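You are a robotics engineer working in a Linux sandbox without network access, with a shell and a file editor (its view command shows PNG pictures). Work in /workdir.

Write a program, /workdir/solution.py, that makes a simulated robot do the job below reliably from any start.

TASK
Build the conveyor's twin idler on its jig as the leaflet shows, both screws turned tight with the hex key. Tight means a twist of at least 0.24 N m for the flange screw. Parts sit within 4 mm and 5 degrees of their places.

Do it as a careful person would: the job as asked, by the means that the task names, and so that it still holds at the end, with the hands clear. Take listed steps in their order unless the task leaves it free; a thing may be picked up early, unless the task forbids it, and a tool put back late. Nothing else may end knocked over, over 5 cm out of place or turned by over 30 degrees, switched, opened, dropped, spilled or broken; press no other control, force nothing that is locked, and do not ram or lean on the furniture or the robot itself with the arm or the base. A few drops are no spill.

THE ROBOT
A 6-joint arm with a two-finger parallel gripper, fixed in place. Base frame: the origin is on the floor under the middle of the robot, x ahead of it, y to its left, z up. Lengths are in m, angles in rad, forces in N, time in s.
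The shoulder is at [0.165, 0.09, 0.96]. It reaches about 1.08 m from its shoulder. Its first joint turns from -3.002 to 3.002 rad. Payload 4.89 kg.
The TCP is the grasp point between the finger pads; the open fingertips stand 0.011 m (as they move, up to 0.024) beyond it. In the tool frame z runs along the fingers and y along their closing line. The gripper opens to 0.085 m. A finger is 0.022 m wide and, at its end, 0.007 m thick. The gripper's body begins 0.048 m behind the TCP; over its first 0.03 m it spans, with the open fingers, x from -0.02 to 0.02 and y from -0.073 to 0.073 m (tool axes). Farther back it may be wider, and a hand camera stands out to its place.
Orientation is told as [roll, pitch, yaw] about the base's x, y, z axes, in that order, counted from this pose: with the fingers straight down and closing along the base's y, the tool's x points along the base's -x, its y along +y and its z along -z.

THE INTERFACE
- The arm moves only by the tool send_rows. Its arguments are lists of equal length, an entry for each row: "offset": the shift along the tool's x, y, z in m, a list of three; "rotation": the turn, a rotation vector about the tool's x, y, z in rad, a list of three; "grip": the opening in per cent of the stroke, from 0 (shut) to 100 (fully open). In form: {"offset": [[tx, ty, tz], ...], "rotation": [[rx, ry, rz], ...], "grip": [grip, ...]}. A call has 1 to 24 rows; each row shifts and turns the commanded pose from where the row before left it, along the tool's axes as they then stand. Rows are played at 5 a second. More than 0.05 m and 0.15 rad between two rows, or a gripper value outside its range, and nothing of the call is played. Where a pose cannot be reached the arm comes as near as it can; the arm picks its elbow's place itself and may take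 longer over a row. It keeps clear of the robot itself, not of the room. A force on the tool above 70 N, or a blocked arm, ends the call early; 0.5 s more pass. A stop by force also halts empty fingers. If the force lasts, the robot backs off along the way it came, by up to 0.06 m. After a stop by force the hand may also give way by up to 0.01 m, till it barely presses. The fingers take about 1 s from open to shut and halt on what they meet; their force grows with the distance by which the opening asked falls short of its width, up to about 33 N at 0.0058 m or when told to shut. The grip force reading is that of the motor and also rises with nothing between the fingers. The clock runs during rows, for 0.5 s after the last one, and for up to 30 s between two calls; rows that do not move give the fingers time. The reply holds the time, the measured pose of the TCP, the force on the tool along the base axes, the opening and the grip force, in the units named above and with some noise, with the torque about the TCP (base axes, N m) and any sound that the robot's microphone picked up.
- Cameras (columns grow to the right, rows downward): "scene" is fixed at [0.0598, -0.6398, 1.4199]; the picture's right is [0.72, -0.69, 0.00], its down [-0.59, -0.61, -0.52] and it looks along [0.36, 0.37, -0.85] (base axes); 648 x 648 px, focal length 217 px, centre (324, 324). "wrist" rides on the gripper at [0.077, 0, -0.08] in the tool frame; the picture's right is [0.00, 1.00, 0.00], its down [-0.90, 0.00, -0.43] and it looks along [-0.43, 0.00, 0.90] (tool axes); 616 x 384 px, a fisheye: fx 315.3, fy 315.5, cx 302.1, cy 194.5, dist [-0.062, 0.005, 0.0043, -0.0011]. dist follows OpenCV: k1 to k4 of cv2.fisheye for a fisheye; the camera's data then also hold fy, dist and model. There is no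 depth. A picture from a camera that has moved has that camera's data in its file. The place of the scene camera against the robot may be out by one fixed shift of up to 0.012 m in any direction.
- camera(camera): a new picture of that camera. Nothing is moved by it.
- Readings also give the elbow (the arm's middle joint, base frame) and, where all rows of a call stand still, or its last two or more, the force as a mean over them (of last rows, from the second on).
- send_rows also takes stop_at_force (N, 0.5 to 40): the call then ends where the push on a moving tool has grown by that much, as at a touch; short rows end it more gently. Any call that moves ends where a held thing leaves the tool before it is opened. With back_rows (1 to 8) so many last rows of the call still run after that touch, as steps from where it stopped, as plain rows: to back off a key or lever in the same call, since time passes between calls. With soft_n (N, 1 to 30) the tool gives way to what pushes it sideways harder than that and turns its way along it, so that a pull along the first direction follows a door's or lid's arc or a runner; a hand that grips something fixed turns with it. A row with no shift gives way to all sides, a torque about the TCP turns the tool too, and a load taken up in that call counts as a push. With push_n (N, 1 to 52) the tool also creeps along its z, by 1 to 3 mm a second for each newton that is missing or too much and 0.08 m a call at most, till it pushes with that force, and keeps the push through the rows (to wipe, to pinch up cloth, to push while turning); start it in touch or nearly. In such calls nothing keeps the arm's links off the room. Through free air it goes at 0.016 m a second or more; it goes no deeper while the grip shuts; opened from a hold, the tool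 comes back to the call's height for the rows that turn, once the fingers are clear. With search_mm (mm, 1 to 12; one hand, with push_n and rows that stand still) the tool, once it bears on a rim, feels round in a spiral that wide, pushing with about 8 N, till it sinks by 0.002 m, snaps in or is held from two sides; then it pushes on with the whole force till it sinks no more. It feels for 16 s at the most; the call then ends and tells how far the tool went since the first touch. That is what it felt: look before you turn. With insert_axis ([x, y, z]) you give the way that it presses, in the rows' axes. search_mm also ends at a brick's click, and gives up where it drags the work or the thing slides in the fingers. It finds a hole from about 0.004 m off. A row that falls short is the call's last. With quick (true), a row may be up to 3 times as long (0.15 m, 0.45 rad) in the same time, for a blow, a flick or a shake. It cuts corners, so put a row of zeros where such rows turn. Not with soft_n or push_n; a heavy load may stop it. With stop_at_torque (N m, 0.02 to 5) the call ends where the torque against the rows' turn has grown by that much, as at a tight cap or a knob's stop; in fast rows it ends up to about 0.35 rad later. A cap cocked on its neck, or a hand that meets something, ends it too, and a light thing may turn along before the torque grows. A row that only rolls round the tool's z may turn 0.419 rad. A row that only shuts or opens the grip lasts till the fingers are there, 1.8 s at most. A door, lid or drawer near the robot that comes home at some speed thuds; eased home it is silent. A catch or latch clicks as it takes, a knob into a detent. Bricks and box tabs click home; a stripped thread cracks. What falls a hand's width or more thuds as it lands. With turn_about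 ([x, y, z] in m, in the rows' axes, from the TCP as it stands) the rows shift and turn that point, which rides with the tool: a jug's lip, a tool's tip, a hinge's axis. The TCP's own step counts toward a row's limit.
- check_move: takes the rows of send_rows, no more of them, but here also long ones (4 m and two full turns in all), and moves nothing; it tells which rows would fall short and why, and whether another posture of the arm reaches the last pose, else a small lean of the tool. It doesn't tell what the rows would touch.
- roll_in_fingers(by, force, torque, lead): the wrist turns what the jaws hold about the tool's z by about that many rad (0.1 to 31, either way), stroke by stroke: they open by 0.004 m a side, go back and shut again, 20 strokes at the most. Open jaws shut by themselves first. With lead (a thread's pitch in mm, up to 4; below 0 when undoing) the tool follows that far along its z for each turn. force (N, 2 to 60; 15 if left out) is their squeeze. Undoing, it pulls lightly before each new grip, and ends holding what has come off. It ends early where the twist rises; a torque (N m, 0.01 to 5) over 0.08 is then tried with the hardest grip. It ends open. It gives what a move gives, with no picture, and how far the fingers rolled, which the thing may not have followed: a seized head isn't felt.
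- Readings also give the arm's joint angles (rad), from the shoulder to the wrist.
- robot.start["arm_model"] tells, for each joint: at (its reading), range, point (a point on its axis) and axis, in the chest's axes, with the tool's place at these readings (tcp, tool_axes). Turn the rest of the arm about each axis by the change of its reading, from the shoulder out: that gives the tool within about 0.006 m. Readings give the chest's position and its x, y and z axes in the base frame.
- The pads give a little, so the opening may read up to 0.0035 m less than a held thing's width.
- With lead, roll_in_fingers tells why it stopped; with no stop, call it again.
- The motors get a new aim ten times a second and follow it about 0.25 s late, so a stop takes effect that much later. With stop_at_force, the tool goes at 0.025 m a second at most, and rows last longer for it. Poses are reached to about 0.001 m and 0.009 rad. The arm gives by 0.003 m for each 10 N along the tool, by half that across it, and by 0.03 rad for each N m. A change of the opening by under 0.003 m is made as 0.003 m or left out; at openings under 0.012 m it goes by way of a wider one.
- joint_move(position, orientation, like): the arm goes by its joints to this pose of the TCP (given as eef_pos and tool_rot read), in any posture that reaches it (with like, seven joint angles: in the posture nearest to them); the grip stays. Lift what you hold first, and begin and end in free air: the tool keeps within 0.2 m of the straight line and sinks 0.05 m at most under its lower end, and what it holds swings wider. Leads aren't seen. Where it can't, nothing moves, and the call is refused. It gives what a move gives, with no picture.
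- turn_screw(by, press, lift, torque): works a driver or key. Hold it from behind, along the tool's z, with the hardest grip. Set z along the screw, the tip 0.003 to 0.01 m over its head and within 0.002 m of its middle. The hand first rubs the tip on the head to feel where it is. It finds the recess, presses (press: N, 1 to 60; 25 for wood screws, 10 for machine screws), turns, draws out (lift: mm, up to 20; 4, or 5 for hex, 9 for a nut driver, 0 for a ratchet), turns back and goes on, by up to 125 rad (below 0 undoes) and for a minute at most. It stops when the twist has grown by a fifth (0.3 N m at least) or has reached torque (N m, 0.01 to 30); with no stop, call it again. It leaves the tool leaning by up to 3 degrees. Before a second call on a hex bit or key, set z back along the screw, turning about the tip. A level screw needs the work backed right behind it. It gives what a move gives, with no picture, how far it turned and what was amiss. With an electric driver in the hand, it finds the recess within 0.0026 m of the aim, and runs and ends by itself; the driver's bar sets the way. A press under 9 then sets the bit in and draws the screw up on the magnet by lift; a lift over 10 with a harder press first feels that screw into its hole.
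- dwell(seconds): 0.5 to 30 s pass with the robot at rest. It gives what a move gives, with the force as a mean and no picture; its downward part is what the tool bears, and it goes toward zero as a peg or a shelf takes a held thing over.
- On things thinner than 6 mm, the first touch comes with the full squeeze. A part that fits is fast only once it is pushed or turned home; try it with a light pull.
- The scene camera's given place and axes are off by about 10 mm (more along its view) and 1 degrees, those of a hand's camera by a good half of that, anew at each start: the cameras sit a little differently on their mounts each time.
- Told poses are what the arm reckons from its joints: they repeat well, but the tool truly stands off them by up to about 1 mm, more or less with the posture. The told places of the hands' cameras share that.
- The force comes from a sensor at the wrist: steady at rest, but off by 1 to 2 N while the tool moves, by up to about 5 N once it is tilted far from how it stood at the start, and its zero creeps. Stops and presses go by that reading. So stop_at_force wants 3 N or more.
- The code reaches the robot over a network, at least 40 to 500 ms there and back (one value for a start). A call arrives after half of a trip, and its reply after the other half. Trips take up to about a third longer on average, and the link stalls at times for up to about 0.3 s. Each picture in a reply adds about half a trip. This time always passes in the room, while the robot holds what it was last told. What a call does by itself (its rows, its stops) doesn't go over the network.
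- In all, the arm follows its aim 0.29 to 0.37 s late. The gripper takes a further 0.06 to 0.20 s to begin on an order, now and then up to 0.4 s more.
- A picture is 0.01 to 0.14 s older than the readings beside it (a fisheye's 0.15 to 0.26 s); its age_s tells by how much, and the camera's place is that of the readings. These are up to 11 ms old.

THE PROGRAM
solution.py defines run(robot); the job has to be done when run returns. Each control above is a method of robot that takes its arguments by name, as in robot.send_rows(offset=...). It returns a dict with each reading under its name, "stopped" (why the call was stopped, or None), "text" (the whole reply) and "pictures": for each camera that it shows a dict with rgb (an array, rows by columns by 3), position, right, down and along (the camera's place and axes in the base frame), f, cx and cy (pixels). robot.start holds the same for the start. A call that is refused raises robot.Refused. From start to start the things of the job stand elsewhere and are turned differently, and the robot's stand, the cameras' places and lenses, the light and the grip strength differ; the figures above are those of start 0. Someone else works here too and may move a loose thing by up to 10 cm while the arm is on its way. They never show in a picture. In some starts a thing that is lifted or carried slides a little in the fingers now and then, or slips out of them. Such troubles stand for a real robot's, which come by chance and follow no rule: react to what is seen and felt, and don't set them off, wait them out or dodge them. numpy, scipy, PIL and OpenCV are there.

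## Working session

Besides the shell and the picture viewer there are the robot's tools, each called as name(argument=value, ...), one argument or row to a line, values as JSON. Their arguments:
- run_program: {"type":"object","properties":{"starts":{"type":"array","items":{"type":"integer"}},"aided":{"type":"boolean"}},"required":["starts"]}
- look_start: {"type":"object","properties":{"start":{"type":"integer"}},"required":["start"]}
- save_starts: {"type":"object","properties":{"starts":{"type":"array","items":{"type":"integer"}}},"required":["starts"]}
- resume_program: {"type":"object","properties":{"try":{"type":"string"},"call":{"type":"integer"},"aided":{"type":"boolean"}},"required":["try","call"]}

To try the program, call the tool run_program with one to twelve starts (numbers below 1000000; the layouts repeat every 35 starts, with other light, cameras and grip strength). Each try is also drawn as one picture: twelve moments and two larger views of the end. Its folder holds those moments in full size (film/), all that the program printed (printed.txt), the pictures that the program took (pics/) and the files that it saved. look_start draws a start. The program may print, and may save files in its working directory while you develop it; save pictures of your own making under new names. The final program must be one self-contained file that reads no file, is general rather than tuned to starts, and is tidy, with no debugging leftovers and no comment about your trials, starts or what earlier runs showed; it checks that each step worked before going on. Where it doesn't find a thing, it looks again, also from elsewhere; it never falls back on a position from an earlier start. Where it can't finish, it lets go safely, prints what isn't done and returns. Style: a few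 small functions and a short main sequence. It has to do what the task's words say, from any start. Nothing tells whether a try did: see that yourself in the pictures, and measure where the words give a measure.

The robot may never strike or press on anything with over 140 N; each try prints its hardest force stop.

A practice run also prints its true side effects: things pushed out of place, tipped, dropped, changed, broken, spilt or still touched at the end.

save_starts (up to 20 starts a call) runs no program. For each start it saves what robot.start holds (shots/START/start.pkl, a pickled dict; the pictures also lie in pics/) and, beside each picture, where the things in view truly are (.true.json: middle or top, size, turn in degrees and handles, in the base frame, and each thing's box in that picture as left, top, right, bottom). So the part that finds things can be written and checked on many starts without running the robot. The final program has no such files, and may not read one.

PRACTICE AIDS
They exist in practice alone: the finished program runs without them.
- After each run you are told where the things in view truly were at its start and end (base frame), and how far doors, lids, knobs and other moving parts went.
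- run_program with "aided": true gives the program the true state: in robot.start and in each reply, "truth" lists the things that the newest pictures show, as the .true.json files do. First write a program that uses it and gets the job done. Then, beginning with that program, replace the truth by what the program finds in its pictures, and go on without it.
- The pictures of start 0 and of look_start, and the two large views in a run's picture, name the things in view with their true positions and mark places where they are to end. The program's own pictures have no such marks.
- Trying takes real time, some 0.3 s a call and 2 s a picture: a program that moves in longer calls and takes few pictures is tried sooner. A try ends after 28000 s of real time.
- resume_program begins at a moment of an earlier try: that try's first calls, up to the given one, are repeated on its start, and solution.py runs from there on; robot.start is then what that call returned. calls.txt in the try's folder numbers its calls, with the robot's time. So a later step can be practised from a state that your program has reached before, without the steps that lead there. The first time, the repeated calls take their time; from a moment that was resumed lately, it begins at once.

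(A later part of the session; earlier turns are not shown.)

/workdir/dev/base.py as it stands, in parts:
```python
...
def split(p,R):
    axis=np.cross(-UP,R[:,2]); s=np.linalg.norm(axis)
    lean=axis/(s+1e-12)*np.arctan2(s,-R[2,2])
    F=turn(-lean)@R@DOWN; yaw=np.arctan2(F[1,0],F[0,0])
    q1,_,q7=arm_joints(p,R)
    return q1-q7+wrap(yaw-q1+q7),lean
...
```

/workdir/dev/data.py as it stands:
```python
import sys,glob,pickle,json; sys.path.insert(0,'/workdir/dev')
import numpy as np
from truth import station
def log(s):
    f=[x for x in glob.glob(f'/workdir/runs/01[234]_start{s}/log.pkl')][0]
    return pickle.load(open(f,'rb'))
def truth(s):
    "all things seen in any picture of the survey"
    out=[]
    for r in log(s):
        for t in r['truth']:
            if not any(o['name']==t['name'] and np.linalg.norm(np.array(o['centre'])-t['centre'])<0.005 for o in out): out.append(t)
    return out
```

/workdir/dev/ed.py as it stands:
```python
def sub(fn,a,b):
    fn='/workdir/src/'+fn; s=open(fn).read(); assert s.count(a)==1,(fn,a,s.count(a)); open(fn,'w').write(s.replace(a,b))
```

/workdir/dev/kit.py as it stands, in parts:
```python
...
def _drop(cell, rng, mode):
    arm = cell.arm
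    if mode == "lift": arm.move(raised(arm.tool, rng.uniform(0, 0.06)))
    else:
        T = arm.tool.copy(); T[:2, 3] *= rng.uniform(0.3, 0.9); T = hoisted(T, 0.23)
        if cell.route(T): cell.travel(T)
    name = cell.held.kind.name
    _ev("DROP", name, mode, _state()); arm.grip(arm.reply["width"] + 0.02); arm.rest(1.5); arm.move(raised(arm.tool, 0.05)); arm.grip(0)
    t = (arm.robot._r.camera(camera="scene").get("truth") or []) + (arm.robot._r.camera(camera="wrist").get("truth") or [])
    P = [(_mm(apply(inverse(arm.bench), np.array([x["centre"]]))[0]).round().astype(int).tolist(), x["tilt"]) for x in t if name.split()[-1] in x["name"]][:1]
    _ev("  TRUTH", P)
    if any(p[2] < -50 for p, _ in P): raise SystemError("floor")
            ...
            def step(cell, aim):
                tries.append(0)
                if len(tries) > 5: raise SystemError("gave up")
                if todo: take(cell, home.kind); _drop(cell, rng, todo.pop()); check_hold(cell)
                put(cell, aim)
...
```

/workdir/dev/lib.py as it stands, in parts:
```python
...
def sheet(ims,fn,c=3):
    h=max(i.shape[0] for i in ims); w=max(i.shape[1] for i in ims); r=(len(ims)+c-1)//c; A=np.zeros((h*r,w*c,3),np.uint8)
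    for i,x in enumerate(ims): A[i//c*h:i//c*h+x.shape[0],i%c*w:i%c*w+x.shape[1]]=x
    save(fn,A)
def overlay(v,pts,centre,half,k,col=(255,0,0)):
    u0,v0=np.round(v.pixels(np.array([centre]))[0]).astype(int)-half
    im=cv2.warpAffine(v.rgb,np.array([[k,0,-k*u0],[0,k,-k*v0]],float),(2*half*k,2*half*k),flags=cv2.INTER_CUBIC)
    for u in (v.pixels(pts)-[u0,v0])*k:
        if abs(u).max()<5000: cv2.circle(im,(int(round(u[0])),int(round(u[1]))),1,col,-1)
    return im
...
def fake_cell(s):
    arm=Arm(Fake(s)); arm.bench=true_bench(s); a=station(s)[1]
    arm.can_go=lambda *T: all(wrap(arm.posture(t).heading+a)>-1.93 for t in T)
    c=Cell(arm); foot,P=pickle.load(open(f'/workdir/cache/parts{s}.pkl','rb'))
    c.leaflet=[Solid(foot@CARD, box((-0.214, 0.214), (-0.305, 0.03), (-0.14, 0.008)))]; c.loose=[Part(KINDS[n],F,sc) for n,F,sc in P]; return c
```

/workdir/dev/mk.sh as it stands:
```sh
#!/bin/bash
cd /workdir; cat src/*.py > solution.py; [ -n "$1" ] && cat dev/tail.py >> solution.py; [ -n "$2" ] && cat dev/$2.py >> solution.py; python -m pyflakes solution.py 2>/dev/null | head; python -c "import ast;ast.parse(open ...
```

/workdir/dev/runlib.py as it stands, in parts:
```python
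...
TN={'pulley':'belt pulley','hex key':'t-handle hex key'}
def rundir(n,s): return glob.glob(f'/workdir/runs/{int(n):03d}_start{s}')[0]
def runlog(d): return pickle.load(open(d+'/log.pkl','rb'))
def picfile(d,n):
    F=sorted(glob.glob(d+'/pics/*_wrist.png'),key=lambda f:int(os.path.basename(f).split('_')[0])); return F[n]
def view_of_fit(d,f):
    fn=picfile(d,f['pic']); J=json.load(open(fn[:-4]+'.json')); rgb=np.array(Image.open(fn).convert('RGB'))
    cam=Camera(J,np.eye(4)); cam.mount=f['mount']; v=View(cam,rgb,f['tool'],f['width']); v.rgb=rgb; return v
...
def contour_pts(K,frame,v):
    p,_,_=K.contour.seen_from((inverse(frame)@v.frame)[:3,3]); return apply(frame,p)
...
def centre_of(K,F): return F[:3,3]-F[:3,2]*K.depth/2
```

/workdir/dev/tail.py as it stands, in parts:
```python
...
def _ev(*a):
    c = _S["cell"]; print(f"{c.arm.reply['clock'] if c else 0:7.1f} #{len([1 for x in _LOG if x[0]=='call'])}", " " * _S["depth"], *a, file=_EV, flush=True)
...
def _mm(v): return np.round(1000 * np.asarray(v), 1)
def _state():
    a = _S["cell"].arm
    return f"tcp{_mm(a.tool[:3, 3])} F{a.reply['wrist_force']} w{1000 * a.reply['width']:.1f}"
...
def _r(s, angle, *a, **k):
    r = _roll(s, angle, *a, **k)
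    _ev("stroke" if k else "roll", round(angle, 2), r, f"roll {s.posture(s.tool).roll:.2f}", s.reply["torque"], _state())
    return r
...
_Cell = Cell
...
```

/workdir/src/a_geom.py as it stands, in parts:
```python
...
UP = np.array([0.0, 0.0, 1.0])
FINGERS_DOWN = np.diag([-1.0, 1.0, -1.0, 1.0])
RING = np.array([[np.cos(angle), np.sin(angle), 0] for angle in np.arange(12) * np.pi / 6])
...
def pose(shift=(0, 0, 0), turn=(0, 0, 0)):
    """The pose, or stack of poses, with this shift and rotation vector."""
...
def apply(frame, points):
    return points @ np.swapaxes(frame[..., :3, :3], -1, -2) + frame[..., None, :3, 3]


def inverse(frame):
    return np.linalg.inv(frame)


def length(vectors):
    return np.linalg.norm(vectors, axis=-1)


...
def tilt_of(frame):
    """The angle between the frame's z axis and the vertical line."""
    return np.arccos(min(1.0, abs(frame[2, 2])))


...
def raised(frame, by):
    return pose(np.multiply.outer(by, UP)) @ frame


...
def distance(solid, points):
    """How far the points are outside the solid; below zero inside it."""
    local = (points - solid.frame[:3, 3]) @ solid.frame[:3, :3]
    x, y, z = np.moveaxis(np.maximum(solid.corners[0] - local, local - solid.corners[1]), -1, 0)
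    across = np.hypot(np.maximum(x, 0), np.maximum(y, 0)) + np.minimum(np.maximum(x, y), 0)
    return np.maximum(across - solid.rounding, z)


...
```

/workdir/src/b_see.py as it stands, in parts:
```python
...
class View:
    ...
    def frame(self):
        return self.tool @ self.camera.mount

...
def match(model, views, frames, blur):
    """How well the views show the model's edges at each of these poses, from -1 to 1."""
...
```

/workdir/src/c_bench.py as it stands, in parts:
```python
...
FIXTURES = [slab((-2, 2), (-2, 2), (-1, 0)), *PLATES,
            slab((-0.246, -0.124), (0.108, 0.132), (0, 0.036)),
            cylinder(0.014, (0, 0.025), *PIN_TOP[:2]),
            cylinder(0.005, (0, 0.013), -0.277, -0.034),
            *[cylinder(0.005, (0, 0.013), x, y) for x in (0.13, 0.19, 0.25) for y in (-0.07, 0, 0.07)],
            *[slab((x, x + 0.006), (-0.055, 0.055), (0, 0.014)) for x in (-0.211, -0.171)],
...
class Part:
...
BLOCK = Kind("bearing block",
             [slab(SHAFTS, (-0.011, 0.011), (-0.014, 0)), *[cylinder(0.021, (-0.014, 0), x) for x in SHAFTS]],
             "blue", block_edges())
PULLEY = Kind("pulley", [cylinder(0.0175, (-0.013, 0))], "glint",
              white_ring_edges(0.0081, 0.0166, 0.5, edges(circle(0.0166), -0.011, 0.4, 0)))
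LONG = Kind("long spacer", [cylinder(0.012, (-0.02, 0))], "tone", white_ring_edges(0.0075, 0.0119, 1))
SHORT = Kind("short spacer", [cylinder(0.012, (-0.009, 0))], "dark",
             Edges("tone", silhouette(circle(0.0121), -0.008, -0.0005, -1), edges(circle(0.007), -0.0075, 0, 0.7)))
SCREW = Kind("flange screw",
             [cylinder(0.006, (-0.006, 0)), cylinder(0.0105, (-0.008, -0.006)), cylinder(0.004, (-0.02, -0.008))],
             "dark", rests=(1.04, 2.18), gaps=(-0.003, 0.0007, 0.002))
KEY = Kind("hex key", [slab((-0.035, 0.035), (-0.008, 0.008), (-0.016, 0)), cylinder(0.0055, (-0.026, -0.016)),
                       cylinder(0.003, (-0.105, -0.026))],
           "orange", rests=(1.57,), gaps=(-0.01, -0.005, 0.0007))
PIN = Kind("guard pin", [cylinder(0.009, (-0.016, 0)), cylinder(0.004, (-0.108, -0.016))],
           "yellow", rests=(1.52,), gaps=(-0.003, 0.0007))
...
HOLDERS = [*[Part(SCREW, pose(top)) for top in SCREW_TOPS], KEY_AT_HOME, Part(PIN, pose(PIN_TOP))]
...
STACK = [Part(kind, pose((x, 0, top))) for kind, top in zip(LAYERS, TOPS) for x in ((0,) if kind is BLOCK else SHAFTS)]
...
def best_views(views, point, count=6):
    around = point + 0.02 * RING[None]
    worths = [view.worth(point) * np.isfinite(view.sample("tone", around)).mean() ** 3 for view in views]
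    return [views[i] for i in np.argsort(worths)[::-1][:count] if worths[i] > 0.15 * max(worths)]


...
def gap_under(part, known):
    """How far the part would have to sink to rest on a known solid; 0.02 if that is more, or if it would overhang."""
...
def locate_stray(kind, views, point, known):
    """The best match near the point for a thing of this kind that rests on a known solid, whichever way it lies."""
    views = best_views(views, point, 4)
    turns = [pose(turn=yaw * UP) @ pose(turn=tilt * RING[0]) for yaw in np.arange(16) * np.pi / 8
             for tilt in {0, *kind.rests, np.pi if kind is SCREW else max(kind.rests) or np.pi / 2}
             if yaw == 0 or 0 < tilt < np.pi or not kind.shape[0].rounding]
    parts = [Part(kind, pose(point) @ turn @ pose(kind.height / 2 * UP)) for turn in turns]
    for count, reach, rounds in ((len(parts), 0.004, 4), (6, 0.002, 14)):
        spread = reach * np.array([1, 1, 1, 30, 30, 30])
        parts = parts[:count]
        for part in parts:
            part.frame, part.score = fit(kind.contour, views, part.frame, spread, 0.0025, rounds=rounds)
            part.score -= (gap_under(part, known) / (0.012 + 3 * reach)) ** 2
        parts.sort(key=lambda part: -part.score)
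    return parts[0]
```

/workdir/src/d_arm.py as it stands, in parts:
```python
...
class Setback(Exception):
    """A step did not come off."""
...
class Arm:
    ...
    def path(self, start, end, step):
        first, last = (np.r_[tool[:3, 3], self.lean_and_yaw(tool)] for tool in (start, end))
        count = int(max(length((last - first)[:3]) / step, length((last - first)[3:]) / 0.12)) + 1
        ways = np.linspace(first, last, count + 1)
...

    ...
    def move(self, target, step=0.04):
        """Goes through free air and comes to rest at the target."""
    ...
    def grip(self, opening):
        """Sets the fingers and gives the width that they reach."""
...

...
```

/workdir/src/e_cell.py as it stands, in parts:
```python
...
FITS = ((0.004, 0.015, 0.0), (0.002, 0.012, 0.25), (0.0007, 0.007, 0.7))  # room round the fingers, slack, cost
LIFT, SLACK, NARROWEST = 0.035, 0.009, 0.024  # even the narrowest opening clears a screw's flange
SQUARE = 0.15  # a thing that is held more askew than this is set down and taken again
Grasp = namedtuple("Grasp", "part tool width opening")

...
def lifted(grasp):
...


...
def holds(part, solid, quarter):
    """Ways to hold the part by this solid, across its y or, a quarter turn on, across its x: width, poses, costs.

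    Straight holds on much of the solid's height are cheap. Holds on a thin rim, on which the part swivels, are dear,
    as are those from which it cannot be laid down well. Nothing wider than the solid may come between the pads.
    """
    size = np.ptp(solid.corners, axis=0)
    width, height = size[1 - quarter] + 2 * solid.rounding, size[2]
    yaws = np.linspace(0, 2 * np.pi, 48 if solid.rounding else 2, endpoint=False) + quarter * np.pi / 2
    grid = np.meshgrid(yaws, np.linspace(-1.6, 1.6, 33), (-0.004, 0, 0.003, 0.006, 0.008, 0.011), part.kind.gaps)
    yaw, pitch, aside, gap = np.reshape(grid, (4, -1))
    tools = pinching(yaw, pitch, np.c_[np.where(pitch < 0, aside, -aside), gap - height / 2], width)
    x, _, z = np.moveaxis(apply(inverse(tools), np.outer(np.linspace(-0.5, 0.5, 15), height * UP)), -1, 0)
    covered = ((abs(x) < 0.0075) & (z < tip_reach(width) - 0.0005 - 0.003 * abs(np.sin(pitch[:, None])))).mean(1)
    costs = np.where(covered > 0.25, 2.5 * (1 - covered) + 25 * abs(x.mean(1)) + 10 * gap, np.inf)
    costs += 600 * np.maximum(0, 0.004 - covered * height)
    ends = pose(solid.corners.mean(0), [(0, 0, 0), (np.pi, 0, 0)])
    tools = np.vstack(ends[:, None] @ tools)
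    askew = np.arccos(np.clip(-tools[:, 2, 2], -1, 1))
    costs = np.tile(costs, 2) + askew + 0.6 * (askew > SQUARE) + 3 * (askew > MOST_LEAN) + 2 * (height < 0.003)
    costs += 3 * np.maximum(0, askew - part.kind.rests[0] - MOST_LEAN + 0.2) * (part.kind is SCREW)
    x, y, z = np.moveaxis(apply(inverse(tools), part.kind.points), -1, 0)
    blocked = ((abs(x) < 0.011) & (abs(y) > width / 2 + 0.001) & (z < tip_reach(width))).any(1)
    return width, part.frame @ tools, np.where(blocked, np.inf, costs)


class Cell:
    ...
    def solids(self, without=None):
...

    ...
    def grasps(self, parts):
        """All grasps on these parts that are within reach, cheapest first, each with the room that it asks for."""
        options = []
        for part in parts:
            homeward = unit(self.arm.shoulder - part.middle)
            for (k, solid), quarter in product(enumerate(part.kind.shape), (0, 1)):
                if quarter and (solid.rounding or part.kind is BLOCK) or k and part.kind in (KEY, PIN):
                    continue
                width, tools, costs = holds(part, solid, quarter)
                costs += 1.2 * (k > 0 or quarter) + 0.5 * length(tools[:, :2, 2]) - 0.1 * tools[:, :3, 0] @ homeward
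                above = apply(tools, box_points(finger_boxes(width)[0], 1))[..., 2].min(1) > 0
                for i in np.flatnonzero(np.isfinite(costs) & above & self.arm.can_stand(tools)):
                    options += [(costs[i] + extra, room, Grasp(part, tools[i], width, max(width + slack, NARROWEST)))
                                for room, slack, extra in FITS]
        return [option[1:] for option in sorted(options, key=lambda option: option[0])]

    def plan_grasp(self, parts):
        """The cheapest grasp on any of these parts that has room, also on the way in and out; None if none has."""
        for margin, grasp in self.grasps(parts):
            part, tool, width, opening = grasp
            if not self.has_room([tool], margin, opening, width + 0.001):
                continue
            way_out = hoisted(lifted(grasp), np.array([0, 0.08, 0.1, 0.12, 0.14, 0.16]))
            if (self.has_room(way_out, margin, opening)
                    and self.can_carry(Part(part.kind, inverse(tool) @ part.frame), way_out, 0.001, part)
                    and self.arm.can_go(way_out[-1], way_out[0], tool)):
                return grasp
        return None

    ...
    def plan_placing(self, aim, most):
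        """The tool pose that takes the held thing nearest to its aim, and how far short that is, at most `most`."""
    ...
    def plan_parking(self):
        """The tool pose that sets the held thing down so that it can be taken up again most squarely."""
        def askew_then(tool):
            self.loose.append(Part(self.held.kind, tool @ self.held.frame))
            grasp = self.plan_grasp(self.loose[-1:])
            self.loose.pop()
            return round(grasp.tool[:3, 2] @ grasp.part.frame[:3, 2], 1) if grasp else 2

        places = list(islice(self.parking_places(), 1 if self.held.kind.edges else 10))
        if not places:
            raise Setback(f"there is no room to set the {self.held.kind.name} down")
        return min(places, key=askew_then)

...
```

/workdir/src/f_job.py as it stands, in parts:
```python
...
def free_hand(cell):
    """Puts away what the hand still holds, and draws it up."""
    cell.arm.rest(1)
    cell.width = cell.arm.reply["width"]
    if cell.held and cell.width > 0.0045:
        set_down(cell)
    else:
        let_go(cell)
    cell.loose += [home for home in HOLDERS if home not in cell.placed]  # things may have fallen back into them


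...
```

```bash
cd /workdir; grep -n "def sheet" -A8 dev/lib.py; grep -n "def overlay" -A12 dev/lib.py; grep -n "def fake_cell" -A25 dev/lib.py; ls -t pics | head -3; cat src/b_see.py
```

```text
15:def sheet(ims,fn,c=3):
16-    h=max(i.shape[0] for i in ims); w=max(i.shape[1] for i in ims); r=(len(ims)+c-1)//c; A=np.zeros((h*r,w*c,3),np.uint8)
17-    for i,x in enumerate(ims): A[i//c*h:i//c*h+x.shape[0],i%c*w:i%c*w+x.shape[1]]=x
18-    save(fn,A)
19-def overlay(v,pts,centre,half,k,col=(255,0,0)):
20-    u0,v0=np.round(v.pixels(np.array([centre]))[0]).astype(int)-half
21-    im=cv2.warpAffine(v.rgb,np.array([[k,0,-k*u0],[0,k,-k*v0]],float),(2*half*k,2*half*k),flags=cv2.INTER_CUBIC)
22-    for u in (v.pixels(pts)-[u0,v0])*k:
23-        if abs(u).max()<5000: cv2.circle(im,(int(round(u[0])),int(round(u[1]))),1,col,-1)
19:def overlay(v,pts,centre,half,k,col=(255,0,0)):
20-    u0,v0=np.round(v.pixels(np.array([centre]))[0]).astype(int)-half
21-    im=cv2.warpAffine(v.rgb,np.array([[k,0,-k*u0],[0,k,-k*v0]],float),(2*half*k,2*half*k),flags=cv2.INTER_CUBIC)
22-    for u in (v.pixels(pts)-[u0,v0])*k:
23-        if abs(u).max()<5000: cv2.circle(im,(int(round(u[0])),int(round(u[1]))),1,col,-1)
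24-    return im
25-def loadc(s,fitted=False):
26-    m,F=pickle.load(open(f'/workdir/cache/cal{s}.pkl','rb')); B=true_bench(s)@(F if fitted else np.eye(4))
27-    cam,V=load(s,B); cam.mount=m; return cam,V[2:]
28-KINDS={k.name:k for k in (BLOCK,PULLEY,LONG,SHORT)}
29-class Fake:
30-    def __init__(s,st): s.start=pickle.load(open(f'/workdir/shots/{st}/start.pkl','rb'))
31-def fake_cell(s):
31:def fake_cell(s):
32-    arm=Arm(Fake(s)); arm.bench=true_bench(s); a=station(s)[1]
33-    arm.can_go=lambda *T: all(wrap(arm.posture(t).heading+a)>-1.93 for t in T)
34-    c=Cell(arm); foot,P=pickle.load(open(f'/workdir/cache/parts{s}.pkl','rb'))
35-    c.leaflet=[Solid(foot@CARD, box((-0.214, 0.214), (-0.305, 0.03), (-0.14, 0.008)))]; c.loose=[Part(KINDS[n],F,sc) for n,F,sc in P]; return c
look.png
ends.png
look26.png

# ------------------------------------------------------------------------------------------ seeing

class Camera:
    """The hand camera: its lens, and its mount in the tool frame."""

    def __init__(self, picture, tool):
        self.focal = np.array([picture["f"], picture["fy"]])
        self.centre = np.array([picture["cx"], picture["cy"]])
        self.dist = np.array(picture["dist"], float)
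        told = np.eye(4)
        told[:3] = np.transpose([picture[name] for name in ("right", "down", "along", "position")])
        self.mount = inverse(tool) @ told

    def pixels(self, points):
        radius = np.hypot(points[..., 0], points[..., 1]) + 1e-9
        angle = np.minimum(np.arctan2(radius, points[..., 2]), 1.5)
        bent = angle * np.polyval(np.r_[self.dist[::-1], 1].astype(points.dtype), angle * angle)
        return (points[..., :2] * (bent / radius)[..., None] * self.focal + self.centre).astype(np.float32)

    def rays(self, pixels):
        plane = ((np.reshape(pixels, (-1, 1, 2)) - self.centre) / self.focal).astype(float)
        plane = cv2.fisheye.undistortPoints(plane, np.eye(3), self.dist)[:, 0]
        return unit(np.c_[plane, np.ones(len(plane))])


class View:
    """A picture as layers of tone and colour; they are NaN where the fingers or the lens rim hide the room."""

    def __init__(self, camera, rgb, tool, width):
        self.camera, self.tool = camera, tool
        rows, columns = np.indices(rgb.shape[:2])
        hidden = (np.hypot(columns - camera.centre[0], rows - camera.centre[1]) > camera.focal[0]).astype(np.uint8)
        for corners in finger_boxes(width):
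            outline = camera.pixels(apply(inverse(camera.mount), box_points(corners, 0.005)))
            cv2.fillConvexPoly(hidden, cv2.convexHull(outline.astype(np.int32)), 1)
        red, green, blue = np.where(hidden > 0, np.nan, np.moveaxis(rgb, 2, 0)).astype(np.float32)
        grey = (red + green + blue) / 3
        sharp, soft = (cv2.GaussianBlur(np.log(grey + 15), (0, 0), blur) for blur in (1, 3))
        self.layers = {"tone": grey / np.nanpercentile(grey, 70),
                       "glint": 9 * abs(sharp - soft),
                       "blue": (blue - red) / (grey + 30),
                       "yellow": np.maximum(np.minimum(red, green) - blue - abs(red - green), 0) / (grey + 30),
                       "orange": np.maximum(red - green, 0) / (grey + 30) * (green > blue + 10),
                       "dark": -np.log(np.minimum(np.minimum(red, green), blue) + 10) / 2}

    @property
    def frame(self):
        return self.tool @ self.camera.mount

    def pixels(self, points):
        return self.camera.pixels(apply(inverse(self.frame).astype(np.float32), points.astype(np.float32)))

    def rays(self, pixels):
        return self.camera.rays(pixels) @ self.frame[:3, :3].T

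    def sample(self, layer, points):
        """The layer's values at a two-dimensional array of points."""
        return cv2.remap(self.layers[layer], self.pixels(points), None, cv2.INTER_LINEAR, borderValue=np.nan)

    def worth(self, points):
        """How well the view shows level faces at these points: near and from above is best."""
        sight = self.frame[:3, 3] - points
        return (sight[..., 2] / length(sight)) ** 2 * (0.3 / length(sight)) ** 2


def level_grid(height, spacing):
    """Points over the working area of the bench, at one height."""
    x, y = np.meshgrid(np.arange(-0.5, 0.38, spacing), np.arange(-0.33, 0.23, spacing))
    return np.stack([x, y, np.full_like(x, height)], -1)


def meet(origins, directions, groups, weights):
    """The point where each group of rays meets, and by how much each ray misses it, as an angle."""
    across = np.eye(3) - directions[:, :, None] * directions[:, None]
    matrix, vector = np.zeros((groups.max() + 1, 3, 3)), np.zeros((groups.max() + 1, 3, 1))
    np.add.at(matrix, groups, across * weights[:, None, None])
    np.add.at(vector, groups, across @ origins[:, :, None] * weights[:, None, None])
    points = np.linalg.solve(matrix + 1e-12 * np.eye(3), vector)[..., 0]
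    return points, (across @ unit(points[groups] - origins)[:, :, None])[..., 0]


def track_corners(views):
    """Corners on the bench as (view, pixel) lists, each followed through several views."""
    spacing = 0.0008
    grid = level_grid(0.008, spacing)
    maps, masks, tracks = [], [], []
    for view in views:
        tone = view.sample("tone", grid)
        masks.append(cv2.erode((np.isfinite(tone) & (view.worth(grid) > 0.25)).astype(np.uint8), np.ones((21, 21))))
        tone = np.log(np.nan_to_num(tone, nan=1) + 0.15)
        maps.append(np.clip(128 + 130 * (tone - cv2.GaussianBlur(tone, (0, 0), 9)), 0, 255).astype(np.uint8))
    for i in range(len(views)):
        corners = cv2.goodFeaturesToTrack(maps[i], 60, 0.03, 12, mask=masks[i] * (grid[..., 1] > -0.16), blockSize=7)
        if corners is None:
            continue
        found = [[] for _ in corners]
        for j, view in enumerate(views):
            there, ok, change = cv2.calcOpticalFlowPyrLK(maps[i], maps[j], corners, None, winSize=(17, 17), maxLevel=2)
            back = cv2.calcOpticalFlowPyrLK(maps[j], maps[i], there, None, winSize=(17, 17), maxLevel=2)[0]
            clear = cv2.remap(masks[j], there, None, cv2.INTER_NEAREST)
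            pixels = view.pixels(grid[0, 0] + spacing * np.c_[there[:, 0], np.zeros(len(there))])
            for k in np.flatnonzero((ok > 0) & (clear > 0) & (change < 14) & (length(back - corners) < 0.5)):
                found[k].append((j, pixels[k]))
        tracks += [track for track in found if len(track) >= 3]
    return tracks


def calibrate(camera, views):
    """Corrects the camera's mount so that the views agree on the corners that they share."""
    tracks = track_corners(views)
    if len(tracks) < 30:
        return False
    groups = np.array([k for k, track in enumerate(tracks) for _ in track])
    tools = np.array([views[j].tool for track in tracks for j, _ in track])
    rays = camera.rays([pixel for track in tracks for _, pixel in track])

    def misses(change, weights):
        frames = tools @ (camera.mount @ pose(change[:3], change[3:]))
        return meet(frames[:, :3, 3], (frames[:, :3, :3] @ rays[:, :, None])[..., 0], groups, weights)[1]

    change, weights = np.zeros(6), np.ones(len(groups))
    for tolerance in np.geomspace(0.01, 0.0012, 8):
        weights = 1 / (1 + (length(misses(change, weights)) / tolerance) ** 2)
        change = least_squares(lambda c: (misses(c, weights) * np.sqrt(weights)[:, None]).ravel(), change,
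                               x_scale=0.005, gtol=1e-14, max_nfev=3).x
    camera.mount = camera.mount @ pose(change[:3], change[3:])
    return np.median(length(misses(np.zeros(6), weights))) < 0.003


def circle(radius, x=0.0, y=0.0, count=24):
    """An outline: rows of a point's x and y and of its outward normal."""
    angles = np.linspace(0, 2 * np.pi, count, endpoint=False)
    normals = np.c_[np.cos(angles), np.sin(angles)]
    return np.c_[radius * normals + [x, y], normals]


def rectangle(corners, count=16):
    middle, half = corners[:, :2].mean(0), (corners[1, :2] - corners[0, :2]) / 2
    along = np.linspace(-0.9, 0.9, count)[:, None]
    return np.vstack([np.c_[middle + half * (normal + along * normal[::-1]), np.tile(normal, (count, 1))]
                      for normal in np.array([[1, 0], [0, 1], [-1, 0], [0, -1]])])


def edges(outline, z, near, far):
    """An outline at height z, with the step in the picture that is expected inwards across it.

    The step is given for the side that faces the camera and for the side that faces away.
    """
    zero = np.zeros(len(outline))
    return np.c_[outline[:, :2], zero + z, outline[:, 2:], zero, zero + near, zero + far]


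def silhouette(outline, bottom, top, step):
    return np.vstack([edges(outline, bottom, step, 0), edges(outline, top, 0, step)])


class Edges:
    """The model of a thing that lies more or less flat: level outlines in one layer of the views."""

    def __init__(self, layer, *rows):
        self.layer, self.rows, self.glossy = layer, np.vstack(rows), False

    def seen_from(self, eye):
        """The points of the edges, their normals, and the steps that are expected across them."""
        points, normals, (near, far) = self.rows[:, :3], self.rows[:, 3:6], self.rows[:, 6:].T
        return points, normals, far + (near - far) * np.clip(0.5 + 4 * (unit(eye - points) * normals).sum(1), 0, 1)


def rim_of(solid, eye):
    """Points all round the solid's outer edge as it is seen from the eye, and their normals."""
    sight = unit(solid.corners.mean(0) - eye)
    ways = circle(1, count=36)[:, :2] @ pose(turn=swing(UP, sight))[:3, :2].T
    corners = np.where(ways > 0, *solid.corners[::-1]) + solid.rounding * unit(ways * (1 - UP))
    sides = corners - np.roll(corners, 1, 0)
    normals = np.cross(sides, sight)
    ends = np.cumsum(length(normals))
    along = np.arange(0.001, ends[-1], 0.002)
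    side = np.searchsorted(ends, along)
    return corners[side] - sides[side] * ((ends[side] - along) / length(normals[side]))[:, None], unit(normals[side])


class Contour:
    """The model of a thing in any pose: its outer edge. A glossy thing may be darker or paler than the bench."""

    def __init__(self, layer, shape, glossy):
        self.layer, self.shape, self.glossy = layer, shape, glossy

    def seen_from(self, eye):
        points, normals = np.hstack([rim_of(solid, eye) for solid in self.shape])
        beside = points + 0.001 * normals
        rays = beside[:, None] + unit(beside - eye)[:, None] * np.linspace(-0.1, 0.1, 101)[:, None]
        free = np.all([distance(solid, rays).min(1) > 0 for solid in self.shape], 0)
        return points[free], normals[free], np.ones(free.sum())


def match(model, views, frames, blur):
    """How well the views show the model's edges at each of these poses, from -1 to 1."""
    total, weight, mean = 0.0, 1e-9, frames.mean(0)
    for view in views:
        points, normals, expected = model.seen_from((inverse(mean) @ view.frame)[:3, 3])
        inner, outer = (view.sample(model.layer, apply(frames, points + way * normals)) for way in (-blur, blur))
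        step = abs(inner - outer) if model.glossy else inner - outer
        expected = expected * view.worth(apply(mean, points)) * (np.isfinite(step).mean(0) > 0.5)
        total += np.nan_to_num(step / (0.15 + abs(step))) @ expected
        weight += abs(expected).sum()
    return total / weight


def fit(model, views, frame, spread, blur=0.002, axes=None, rounds=14):
    """The pose near `frame` at which the model matches best, and that match.

    `spread` tells how far to search along and round the axes of the frame, or of the pose `axes`.
    """
    axes = frame if axes is None else axes
    rest, mean, covariance = inverse(axes) @ frame, np.zeros(6), np.diag(np.square(spread))
    for blur in np.geomspace(blur, 0.0009, 14)[:rounds]:
        steps = RANDOM.multivariate_normal(mean, covariance, 100)
        scores = match(model, views, axes @ pose(steps[:, :3], steps[:, 3:]) @ rest, blur)
        best = steps[np.argsort(-scores)[:14]]
        covariance = 0.25 * covariance + 0.75 * (best - mean).T @ (best - mean) / len(best)
        mean = best.mean(0)
    frame = axes @ pose(mean[:3], mean[3:]) @ rest
    return frame, match(model, views, frame[None], max(blur, 0.0013))[0]


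def best_fit(fits):
    return max(fits, key=lambda found: found[1], default=(None, 0))
```

View /workdir/pics/look.png

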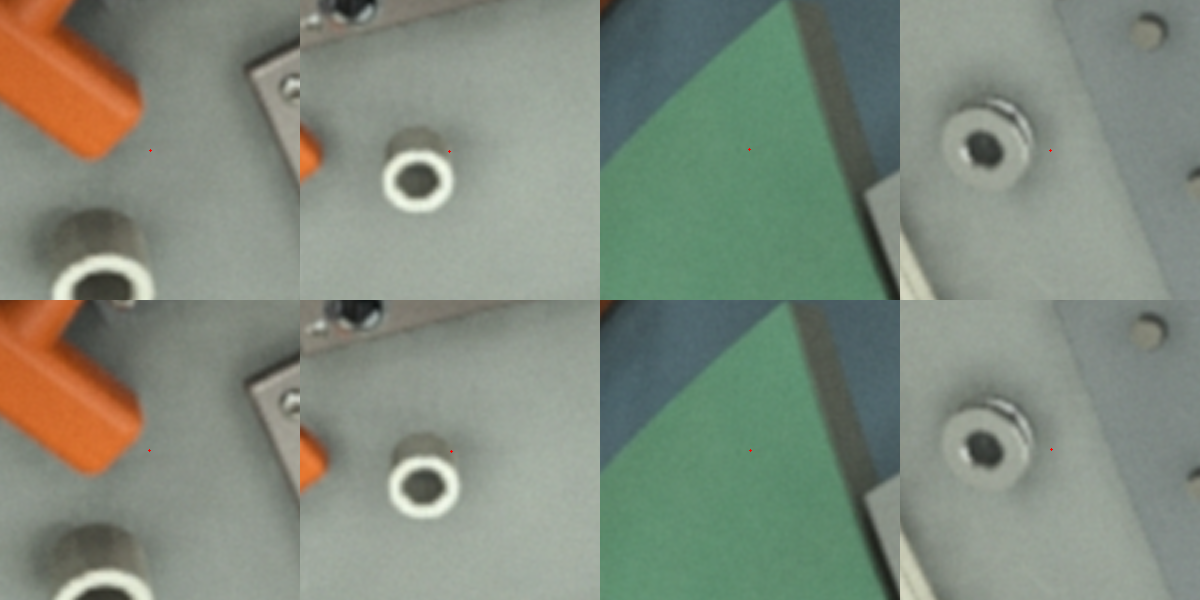

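```bash
cd /workdir/dev; export OMP_NUM_THREADS=1; sed -i "s/return F\[n\]/return F[n+int(os.environ.get('OFF',0))]/" runlib.py; sed -i 's/t = (arm.robot._r.camera(camera="scene").get("truth") or \[\]) + (arm.robot._r.camera(camera="wrist").get("truth") or \[\])/t = (arm.robot._r.camera(camera="scene").get("truth") or []) + (arm.robot.camera(camera="wrist").get("truth") or [])/' kit.py; OFF=1 python t_lost.py 37 25 key 385;  OFF=1 python t_lost.py 37 25 key 535; grep -n "def " t_exam.py | head; cat t_exam.py
```

```text
true {(-127, -50, 8, 92)}
patches [[-111, -87, 10]]
0.31@[-110  -90    4]t92
true {(-127, -50, 8, 92)}
patches [[-111, -87, 10]]
0.26@[-110  -91    3]t88
# overlay of locate_stray on the four views from a given picture number on
from runlib import *
import sys
np.set_printoptions(suppress=True,linewidth=200)
d=rundir(sys.argv[1],sys.argv[2]); K=[k for k in KINDS.values() if sys.argv[3] in k.name][0]; clock=float(sys.argv[4]); F=[]; t=0
for x in runlog(d):
    if x[0]=='call' and x[3]['clock']: t=x[3]['clock']
    if x[0]=='view' and t<=clock: F.append(x[1])
F=F[-4:]; V=[view_of_fit(d,f) for f in F]; aim=V[-1].tool[:3,3]+0.1*V[-1].tool[:3,2]; p,t=true_centre(F[-1],K.name,aim)
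r=locate_stray(K,V,aim,FIXTURES); print(r.score,np.round(1000*centre_of(K,r.frame),1),np.degrees(np.arccos(r.frame[2,2])),'true',p is not None and (np.round(1000*p,1),t['tilt']))
sheet([overlay(v,contour_pts(K,r.frame,v),aim,*((40,3) if K.depth<0.05 else (120,1))) for v in V],'look.png',4)
```

View /workdir/pics/look.png

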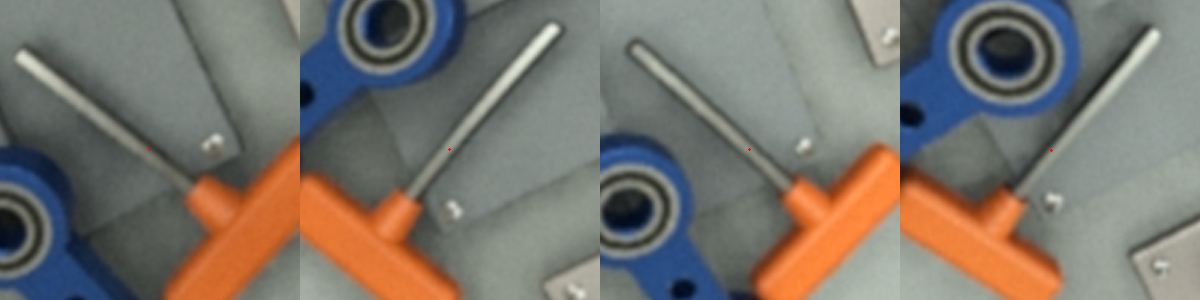

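```bash
cd /workdir/dev; export OMP_NUM_THREADS=1; cat > t_k3.py <<'E'
from runlib import *
import sys
np.set_printoptions(suppress=True,linewidth=200)
d=rundir(sys.argv[1],sys.argv[2]); K=KEY; clock=float(sys.argv[3]); n=int(sys.argv[4]); F=[]; t=0
for x in runlog(d):
    if x[0]=='call' and x[3]['clock']: t=x[3]['clock']
    if x[0]=='view' and t<=clock: F.append(x[1])
F=F[-n:]; S=[view_of_fit(d,f) for f in F]
g=np.array(eval(sys.argv[5]))/1000
V=best_views(S,g,4); ims=[]
print({tuple(np.round(1000*apply(inverse(f['bench']),np.array([t['centre']]))[0]).astype(int).tolist())+(t['tilt'],t['yaw']) for f in F for t in f['truth'] or [] if t['name']==TN['hex key']})
for rep in range(3):
    r=locate_stray(K,S,g,FIXTURES); print(f'{r.score:.2f} raw {match(K.contour,V,r.frame[None],0.0013)[0]:.2f} gap {gap_under(r,FIXTURES):.3f}',np.round(1000*r.middle,1),np.round(1000*centre_of(K,r.frame),1),np.round(r.frame[:3,2],2),np.round(r.frame[:3,0],2))
    if rep<2: ims+=[overlay(v,contour_pts(K,r.frame,v),centre_of(K,r.frame),75 if n>4 else 150,2 if n>4 else 1,(0,255,0)) for v in V]
sheet(ims,'look.png',4)
E
OFF=1 python t_k3.py 37 25 535 15 "[-111,-87,10]"
```

```text
{(-127, -50, 8, 92, 23.0)}
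0.43 raw 0.51 gap -0.005 [-112.4  -90.     6.3] [-129.5  -48.9    5.2] [ 0.38 -0.92  0.02] [ 0.92  0.38 -0.04]
0.49 raw 0.50 gap -0.002 [-112.8  -89.6    7.8] [-130.1  -48.7    7.4] [ 0.39 -0.92  0.01] [0.92 0.39 0.01]
0.42 raw 0.50 gap -0.005 [-111.9  -89.1    7.8] [-129.6  -48.4    5.6] [ 0.4  -0.92  0.05] [0.91 0.4  0.13]
```

View /workdir/pics/look.png

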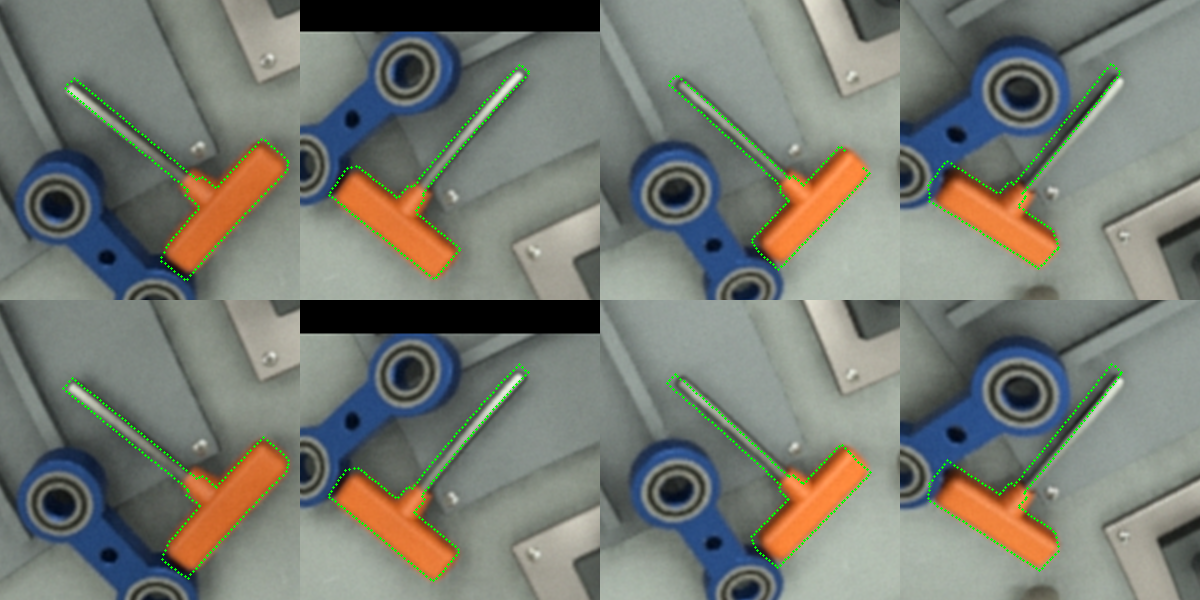

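```bash
cd /workdir/dev; export OMP_NUM_THREADS=1; nproc; cat > t_mc.py <<'E'
# Monte Carlo: fallen key/pin anywhere on the built bench -> can it be brought home?
from lib import *
import sys
from scipy.optimize import minimize
np.set_printoptions(suppress=True,linewidth=200)
K={'key':KEY,'pin':PIN,'screw':SCREW}[sys.argv[1]]; home=[h for h in HOLDERS if h.kind is K][0]
deg=lambda F:round(np.degrees(np.arccos(np.clip(F[2,2],-1,1))))
def rest(x,y,yaw,S):
    best=None; com=np.array([0,0,-0.022 if K is KEY else -0.04])
    for dt in np.arange(-0.3,0.31,0.05):
      for r in (np.arange(-0.3,0.31,0.1) if K is KEY else [0]):
        F=pose((x,y,0),yaw*UP)@pose(turn=(K.rests[0]+dt)*RING[0])@pose(turn=r*UP)@pose(-com); P=apply(F,K.points)
        need=-P[:,2].min()
        for s in S:
            Q=(P-s.frame[:3,3])@s.frame[:3,:3]; Q[:,2]=s.corners[:,2].mean(); m=distance(s._replace(frame=np.eye(4)),Q)<0
            if m.any(): need=max(need,apply(s.frame,s.corners)[:,2].max()-P[m,2].min())
        if best is None or need<best[0]: best=need,raised(F,need)
    return best
seed=int(sys.argv[2]); rng=np.random.default_rng(seed); n=0
while n<int(sys.argv[3]):
    s=int(rng.integers(35)); c=fake_cell(s); arm=c.arm; c.loose=[]
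    c.placed={*[h for h in HOLDERS[2:] if h is not home],*STACK}
    x,y,yaw=rng.uniform((-0.3,-0.12,0),(0.2,0.17,6.28)); h,F=rest(x,y,yaw,c.solids()[1:-0 or None])
    if h>0.025 or apply(F,K.points)[:,1].max()>0.2: continue
    n+=1
    def at(tool,w):
        T=arm.bench@tool; arm.reply=dict(arm.reply,eef_pos=T[:3,3],tool_rot=Rotation.from_matrix((T@FINGERS_DOWN)[:3,:3]).as_euler('xyz'),width=w)
    p=Part(K,F); out=[]; t0=time.time(); res='LOOP'
    try:
      for k in range(4):
        c.loose=[p]; c.held=None; g=c.plan_grasp([p])
        if g is None: res='NOGRASP'; break
        c.held=Part(K,inverse(g.tool)@p.frame); c.loose=[]; at(lifted(g),g.width-0.001)
        out.append(f'[w{1000*g.width:.0f} p{180-deg(c.held.frame)} l{tilt_of(g.tool):.1f}]')
        mouth=max(q.corners[1,2] for q in FIXTURES if distance(q,home.frame[:3,3]*(1-UP))<0.04); depth=mouth+K.depth-home.frame[2,3]
        try: t,short=c.plan_placing(home,depth-0.003); res='IN'; break
        except Setback: pass
        p=Part(K,c.plan_parking()@c.held.frame)
    except Setback as e: res='SETBACK'
    print(res,s,np.round([1000*x,1000*y,np.degrees(yaw),1000*h]).astype(int),' '.join(out),f'{time.time()-t0:.0f}s',flush=True)
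E
for k in key pin; do for i in 1 2; do timeout 500 python t_mc.py $k $i 25 > /tmp/mc_${k}_$i.txt 2>&1 & done; done; wait; for k in key pin; do echo $k; cat /tmp/mc_${k}_*.txt | awk '{print $1}' | sort | uniq -c; grep -hv "^IN" /tmp/mc_${k}_*.txt | head -24; done
```

```text
1
key
     44 IN
      6 NOGRASP
NOGRASP 31 [82 82 46 13]  1s
NOGRASP 9 [ 0 91 68  8]  0s
NOGRASP 30 [-163   71  202   14]  1s
NOGRASP 14 [-81 139 221  11]  1s
NOGRASP 1 [118  -8 350  15]  2s
NOGRASP 5 [-290  122   36   11]  1s
pin
     48 IN
      2 NOGRASP
NOGRASP 15 [-42  52 310  13]  3s
NOGRASP 5 [-290  122   36    8]  1s
```

```bash
cd /workdir/dev; export OMP_NUM_THREADS=1; python - <<'E'
from ed import sub
sub('e_cell.py','if quarter and (solid.rounding or part.kind is BLOCK) or k and part.kind in (KEY, PIN):','if quarter and (solid.rounding or part.kind is BLOCK):')
sub('e_cell.py','costs = np.where(covered > 0.25, 2.5','costs = np.where(covered > min(0.25, 0.01 / height), 2.5')
sub('c_bench.py','(gap_under(part, known) / (0.012 + 3 * reach)) ** 2','(gap_under(part, known) / (0.009 + kind.radius / 4 + 3 * reach)) ** 2')
E
python -c "
from lib import *
print([(k.name,round(k.radius,3)) for k in (SCREW,KEY,PIN,BLOCK,PULLEY,LONG,SHORT)])"
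for k in key pin; do for i in 1 2; do timeout 550 python t_mc.py $k $i 25 > /tmp/mc2_${k}_$i.txt 2>&1 & done; done; wait; for k in key pin; do echo $k; cat /tmp/mc2_${k}_*.txt | awk '{print $1}' | sort | uniq -c; grep -hv "^IN" /tmp/mc2_${k}_*.txt | head -24; grep -h "\[w[0-9] \|w11" /tmp/mc2_${k}_*.txt | head -12; done
```

```text
[('flange screw', np.float64(0.012)), ('hex key', np.float64(0.065)), ('guard pin', np.float64(0.058)), ('bearing block', np.float64(0.057)), ('pulley', np.float64(0.019)), ('long spacer', np.float64(0.016)), ('short spacer', np.float64(0.013))]
key
     46 IN
      3 LOOP
      1 NOGRASP
NOGRASP 30 [-163   71  202   14]  5s
LOOP 14 [-81 139 221  11] [w11 p94 l0.1] [w6 p40 l0.9] [w6 p40 l0.9] [w6 p40 l0.9] 82s
LOOP 5 [-290  122   36   11] [w11 p94 l0.1] [w6 p40 l0.9] [w6 p40 l0.9] [w6 p40 l0.9] 56s
LOOP 33 [  85 -101   66   16] [w6 p52 l0.7] [w6 p52 l0.7] [w6 p52 l0.7] [w6 p52 l0.7] 38s
IN 6 [-89 -89 228   8] [w11 p94 l0.1] [w70 p46 l0.8] 20s
IN 31 [82 82 46 13] [w6 p86 l0.0] [w70 p46 l0.8] 21s
IN 9 [ 0 91 68  8] [w11 p94 l0.1] [w70 p46 l0.8] 22s
LOOP 14 [-81 139 221  11] [w11 p94 l0.1] [w6 p40 l0.9] [w6 p40 l0.9] [w6 p40 l0.9] 82s
IN 1 [118  -8 350  15] [w6 p80 l0.2] [w70 p46 l0.8] 25s
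LOOP 5 [-290  122   36   11] [w11 p94 l0.1] [w6 p40 l0.9] [w6 p40 l0.9] [w6 p40 l0.9] 56s
IN 15 [-117   32    2   14] [w11 p94 l0.1] [w70 p46 l0.8] 11s
LOOP 33 [  85 -101   66   16] [w6 p52 l0.7] [w6 p52 l0.7] [w6 p52 l0.7] [w6 p52 l0.7] 38s
pin
     50 IN
IN 15 [-42  52 310  13] [w8 p92 l0.1] [w18 p46 l0.7] 24s
IN 5 [-290  122   36    8] [w8 p92 l0.1] [w18 p46 l0.7] 19s
```

```bash
cd /workdir/dev; export OMP_NUM_THREADS=1; python - <<'E'
from ed import sub
sub('e_cell.py','Grasp = namedtuple("Grasp", "part tool width opening")','Grasp = namedtuple("Grasp", "part tool width opening margin cost")')
sub('e_cell.py','''        """All grasps on these parts that are within reach, cheapest first, each with the room that it asks for."""''','''        """All grasps on these parts that are within reach, cheapest first. A hold on a stem is the last resort."""''')
sub('e_cell.py','''- 0.1 * tools[:, :3, 0] @ homeward
''','''- 0.1 * tools[:, :3, 0] @ homeward
                costs += 7 * (k > 0 and part.kind in (KEY, PIN))
''')
sub('e_cell.py','''                    options += [(costs[i] + extra, room, Grasp(part, tools[i], width, max(width + slack, NARROWEST)))
                                for room, slack, extra in FITS]
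        return [option[1:] for option in sorted(options, key=lambda option: option[0])]''','''                    options += [Grasp(part, tools[i], width, max(width + slack, NARROWEST), room, costs[i] + extra)
                                for room, slack, extra in FITS]
        return sorted(options, key=lambda grasp: grasp.cost)''')
sub('e_cell.py','''        for margin, grasp in self.grasps(parts):
            part, tool, width, opening = grasp''','''        for grasp in self.grasps(parts):
            part, tool, width, opening, margin, _ = grasp''')
sub('e_cell.py','''so that it can be taken up again most squarely."""
        def askew_then(tool):''','''so that it can best be taken up again."""
        def cost_then(tool):''')
sub('e_cell.py','return round(grasp.tool[:3, 2] @ grasp.part.frame[:3, 2], 1) if grasp else 2','return round(2 * grasp.cost) if grasp else np.inf')
sub('e_cell.py','key=askew_then','key=cost_then')
E
grep -n "grasps(\|Grasp(" *.py | head
(for k in key pin; do for i in 1 2; do timeout 1200 python t_mc.py $k $i 25 > /tmp/mc2_${k}_$i.txt 2>&1 ; done; done; for k in key pin; do echo $k; cat /tmp/mc2_${k}_*.txt | awk '{print $1}' | sort | uniq -c; grep -hv "^IN" /tmp/mc2_${k}_*.txt | head -24; grep -h "\[w[0-9] \|w11" /tmp/mc2_${k}_*.txt | head -12; done)
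```

```text
key
     49 IN
      1 NOGRASP
NOGRASP 30 [-163   71  202   14]  2s
IN 31 [82 82 46 13] [w6 p86 l0.0] [w70 p46 l0.8] 10s
IN 9 [ 0 91 68  8] [w11 p94 l0.1] [w70 p46 l0.8] 10s
IN 14 [-81 139 221  11] [w11 p94 l0.1] [w70 p86 l0.1] [w70 p52 l0.7] 19s
IN 1 [118  -8 350  15] [w6 p80 l0.2] [w70 p46 l0.8] 11s
IN 5 [-290  122   36   11] [w11 p94 l0.1] [w70 p86 l0.1] [w70 p46 l0.8] 18s
pin
     50 IN
IN 15 [-42  52 310  13] [w8 p92 l0.1] [w18 p46 l0.7] 11s
IN 5 [-290  122   36    8] [w8 p92 l0.1] [w18 p46 l0.7] 9s
```

```bash
cd /workdir/dev; python - <<'E'
from ed import sub
sub('f_job.py','cell.width > 0.0045','cell.width > 0.003')
E
cat > kit2.py <<'E'

# ---- practice only: the whole job, with the key and the pin dropped on their way
_follow = _Cell.follow; _BUDGET = {KEY: 2, PIN: 1}
def _dropping(cell, stops):
    arm, K = cell.arm, cell.held and cell.held.kind
    rng = np.random.default_rng(int(arm.reply["clock"] * 10))
    if stops is None or not _BUDGET.get(K) or length((stops[1] - stops[0])[:2, 3]) < 0.12 or tilt_of(cell.held.frame) > 0.2:
        return _follow(cell, stops)
    _BUDGET[K] -= 1
    arm.move(stops[0]); way = arm.path(stops[0], stops[1], 0.01); arm.move(way[int(rng.uniform(0.1, 0.9) * len(way))])
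    _ev("DROP", K.name, "pitch 0", _state()); arm.grip(arm.reply["width"] + 0.02); arm.rest(1.5); arm.move(raised(arm.tool, 0.05)); arm.grip(0)
    t = (arm.robot._r.camera(camera="scene").get("truth") or []) + (arm.robot.camera(camera="wrist").get("truth") or [])
    _ev("  TRUTH", [(_mm(apply(inverse(arm.bench), np.array([x["centre"]]))[0]).round().astype(int).tolist(), x["tilt"]) for x in t if K.name.split()[-1] in x["name"]][:1])
    raise Setback("forced drop")
_Cell.follow = _dropping
_persist = persist
def persist(cell, step, is_done, aim):
    n = [0]
    def counted(cell, aim):
        n[0] += 1
        if n[0] > 6: raise SystemError("gave up")
        step(cell, aim)
    _persist(cell, counted, is_done, aim)
_run0 = _run
def _run(robot):
    try: _run0(robot)
    except SystemError as e: print(e)
E
cd ..; awk 'length>120' src/*.py; dev/mk.sh dev kit2; cd dev; OMP_NUM_THREADS=1 timeout 500 python t_key.py screw 30 8 | cut -c1-200
```

```text
1466 solution.py
30 1.5 [w12 p17 lean0.74 mid[ 3 24]] IN short 0 1s
30 0.0 [w12 p92 lean0.61 mid[ 9 20]] park[-40 130] face180 [w12 p17 lean0.74 mid[ 3 24]] IN short 0 13s
30 4.7 [w12 p6 lean0.94 mid[ 0 23]] IN short 0 1s
30 3.7 [w12 p92 lean0.61 mid[-9 20]] park[  0 130] face60 [w12 p6 lean0.94 mid[ 0 23]] IN short 0 11s
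8 1.5 [w12 p17 lean0.74 mid[ 3 24]] IN short 0 1s
8 0.0 [w12 p92 lean0.56 mid[ 9 20]] park[  0 130] face150 [w12 p6 lean0.94 mid[ 0 23]] IN short 0 13s
8 4.7 [w12 p6 lean0.94 mid[ 0 23]] IN short 0 1s
8 3.7 [w12 p6 lean0.94 mid[ 0 23]] IN short 0 1s
```

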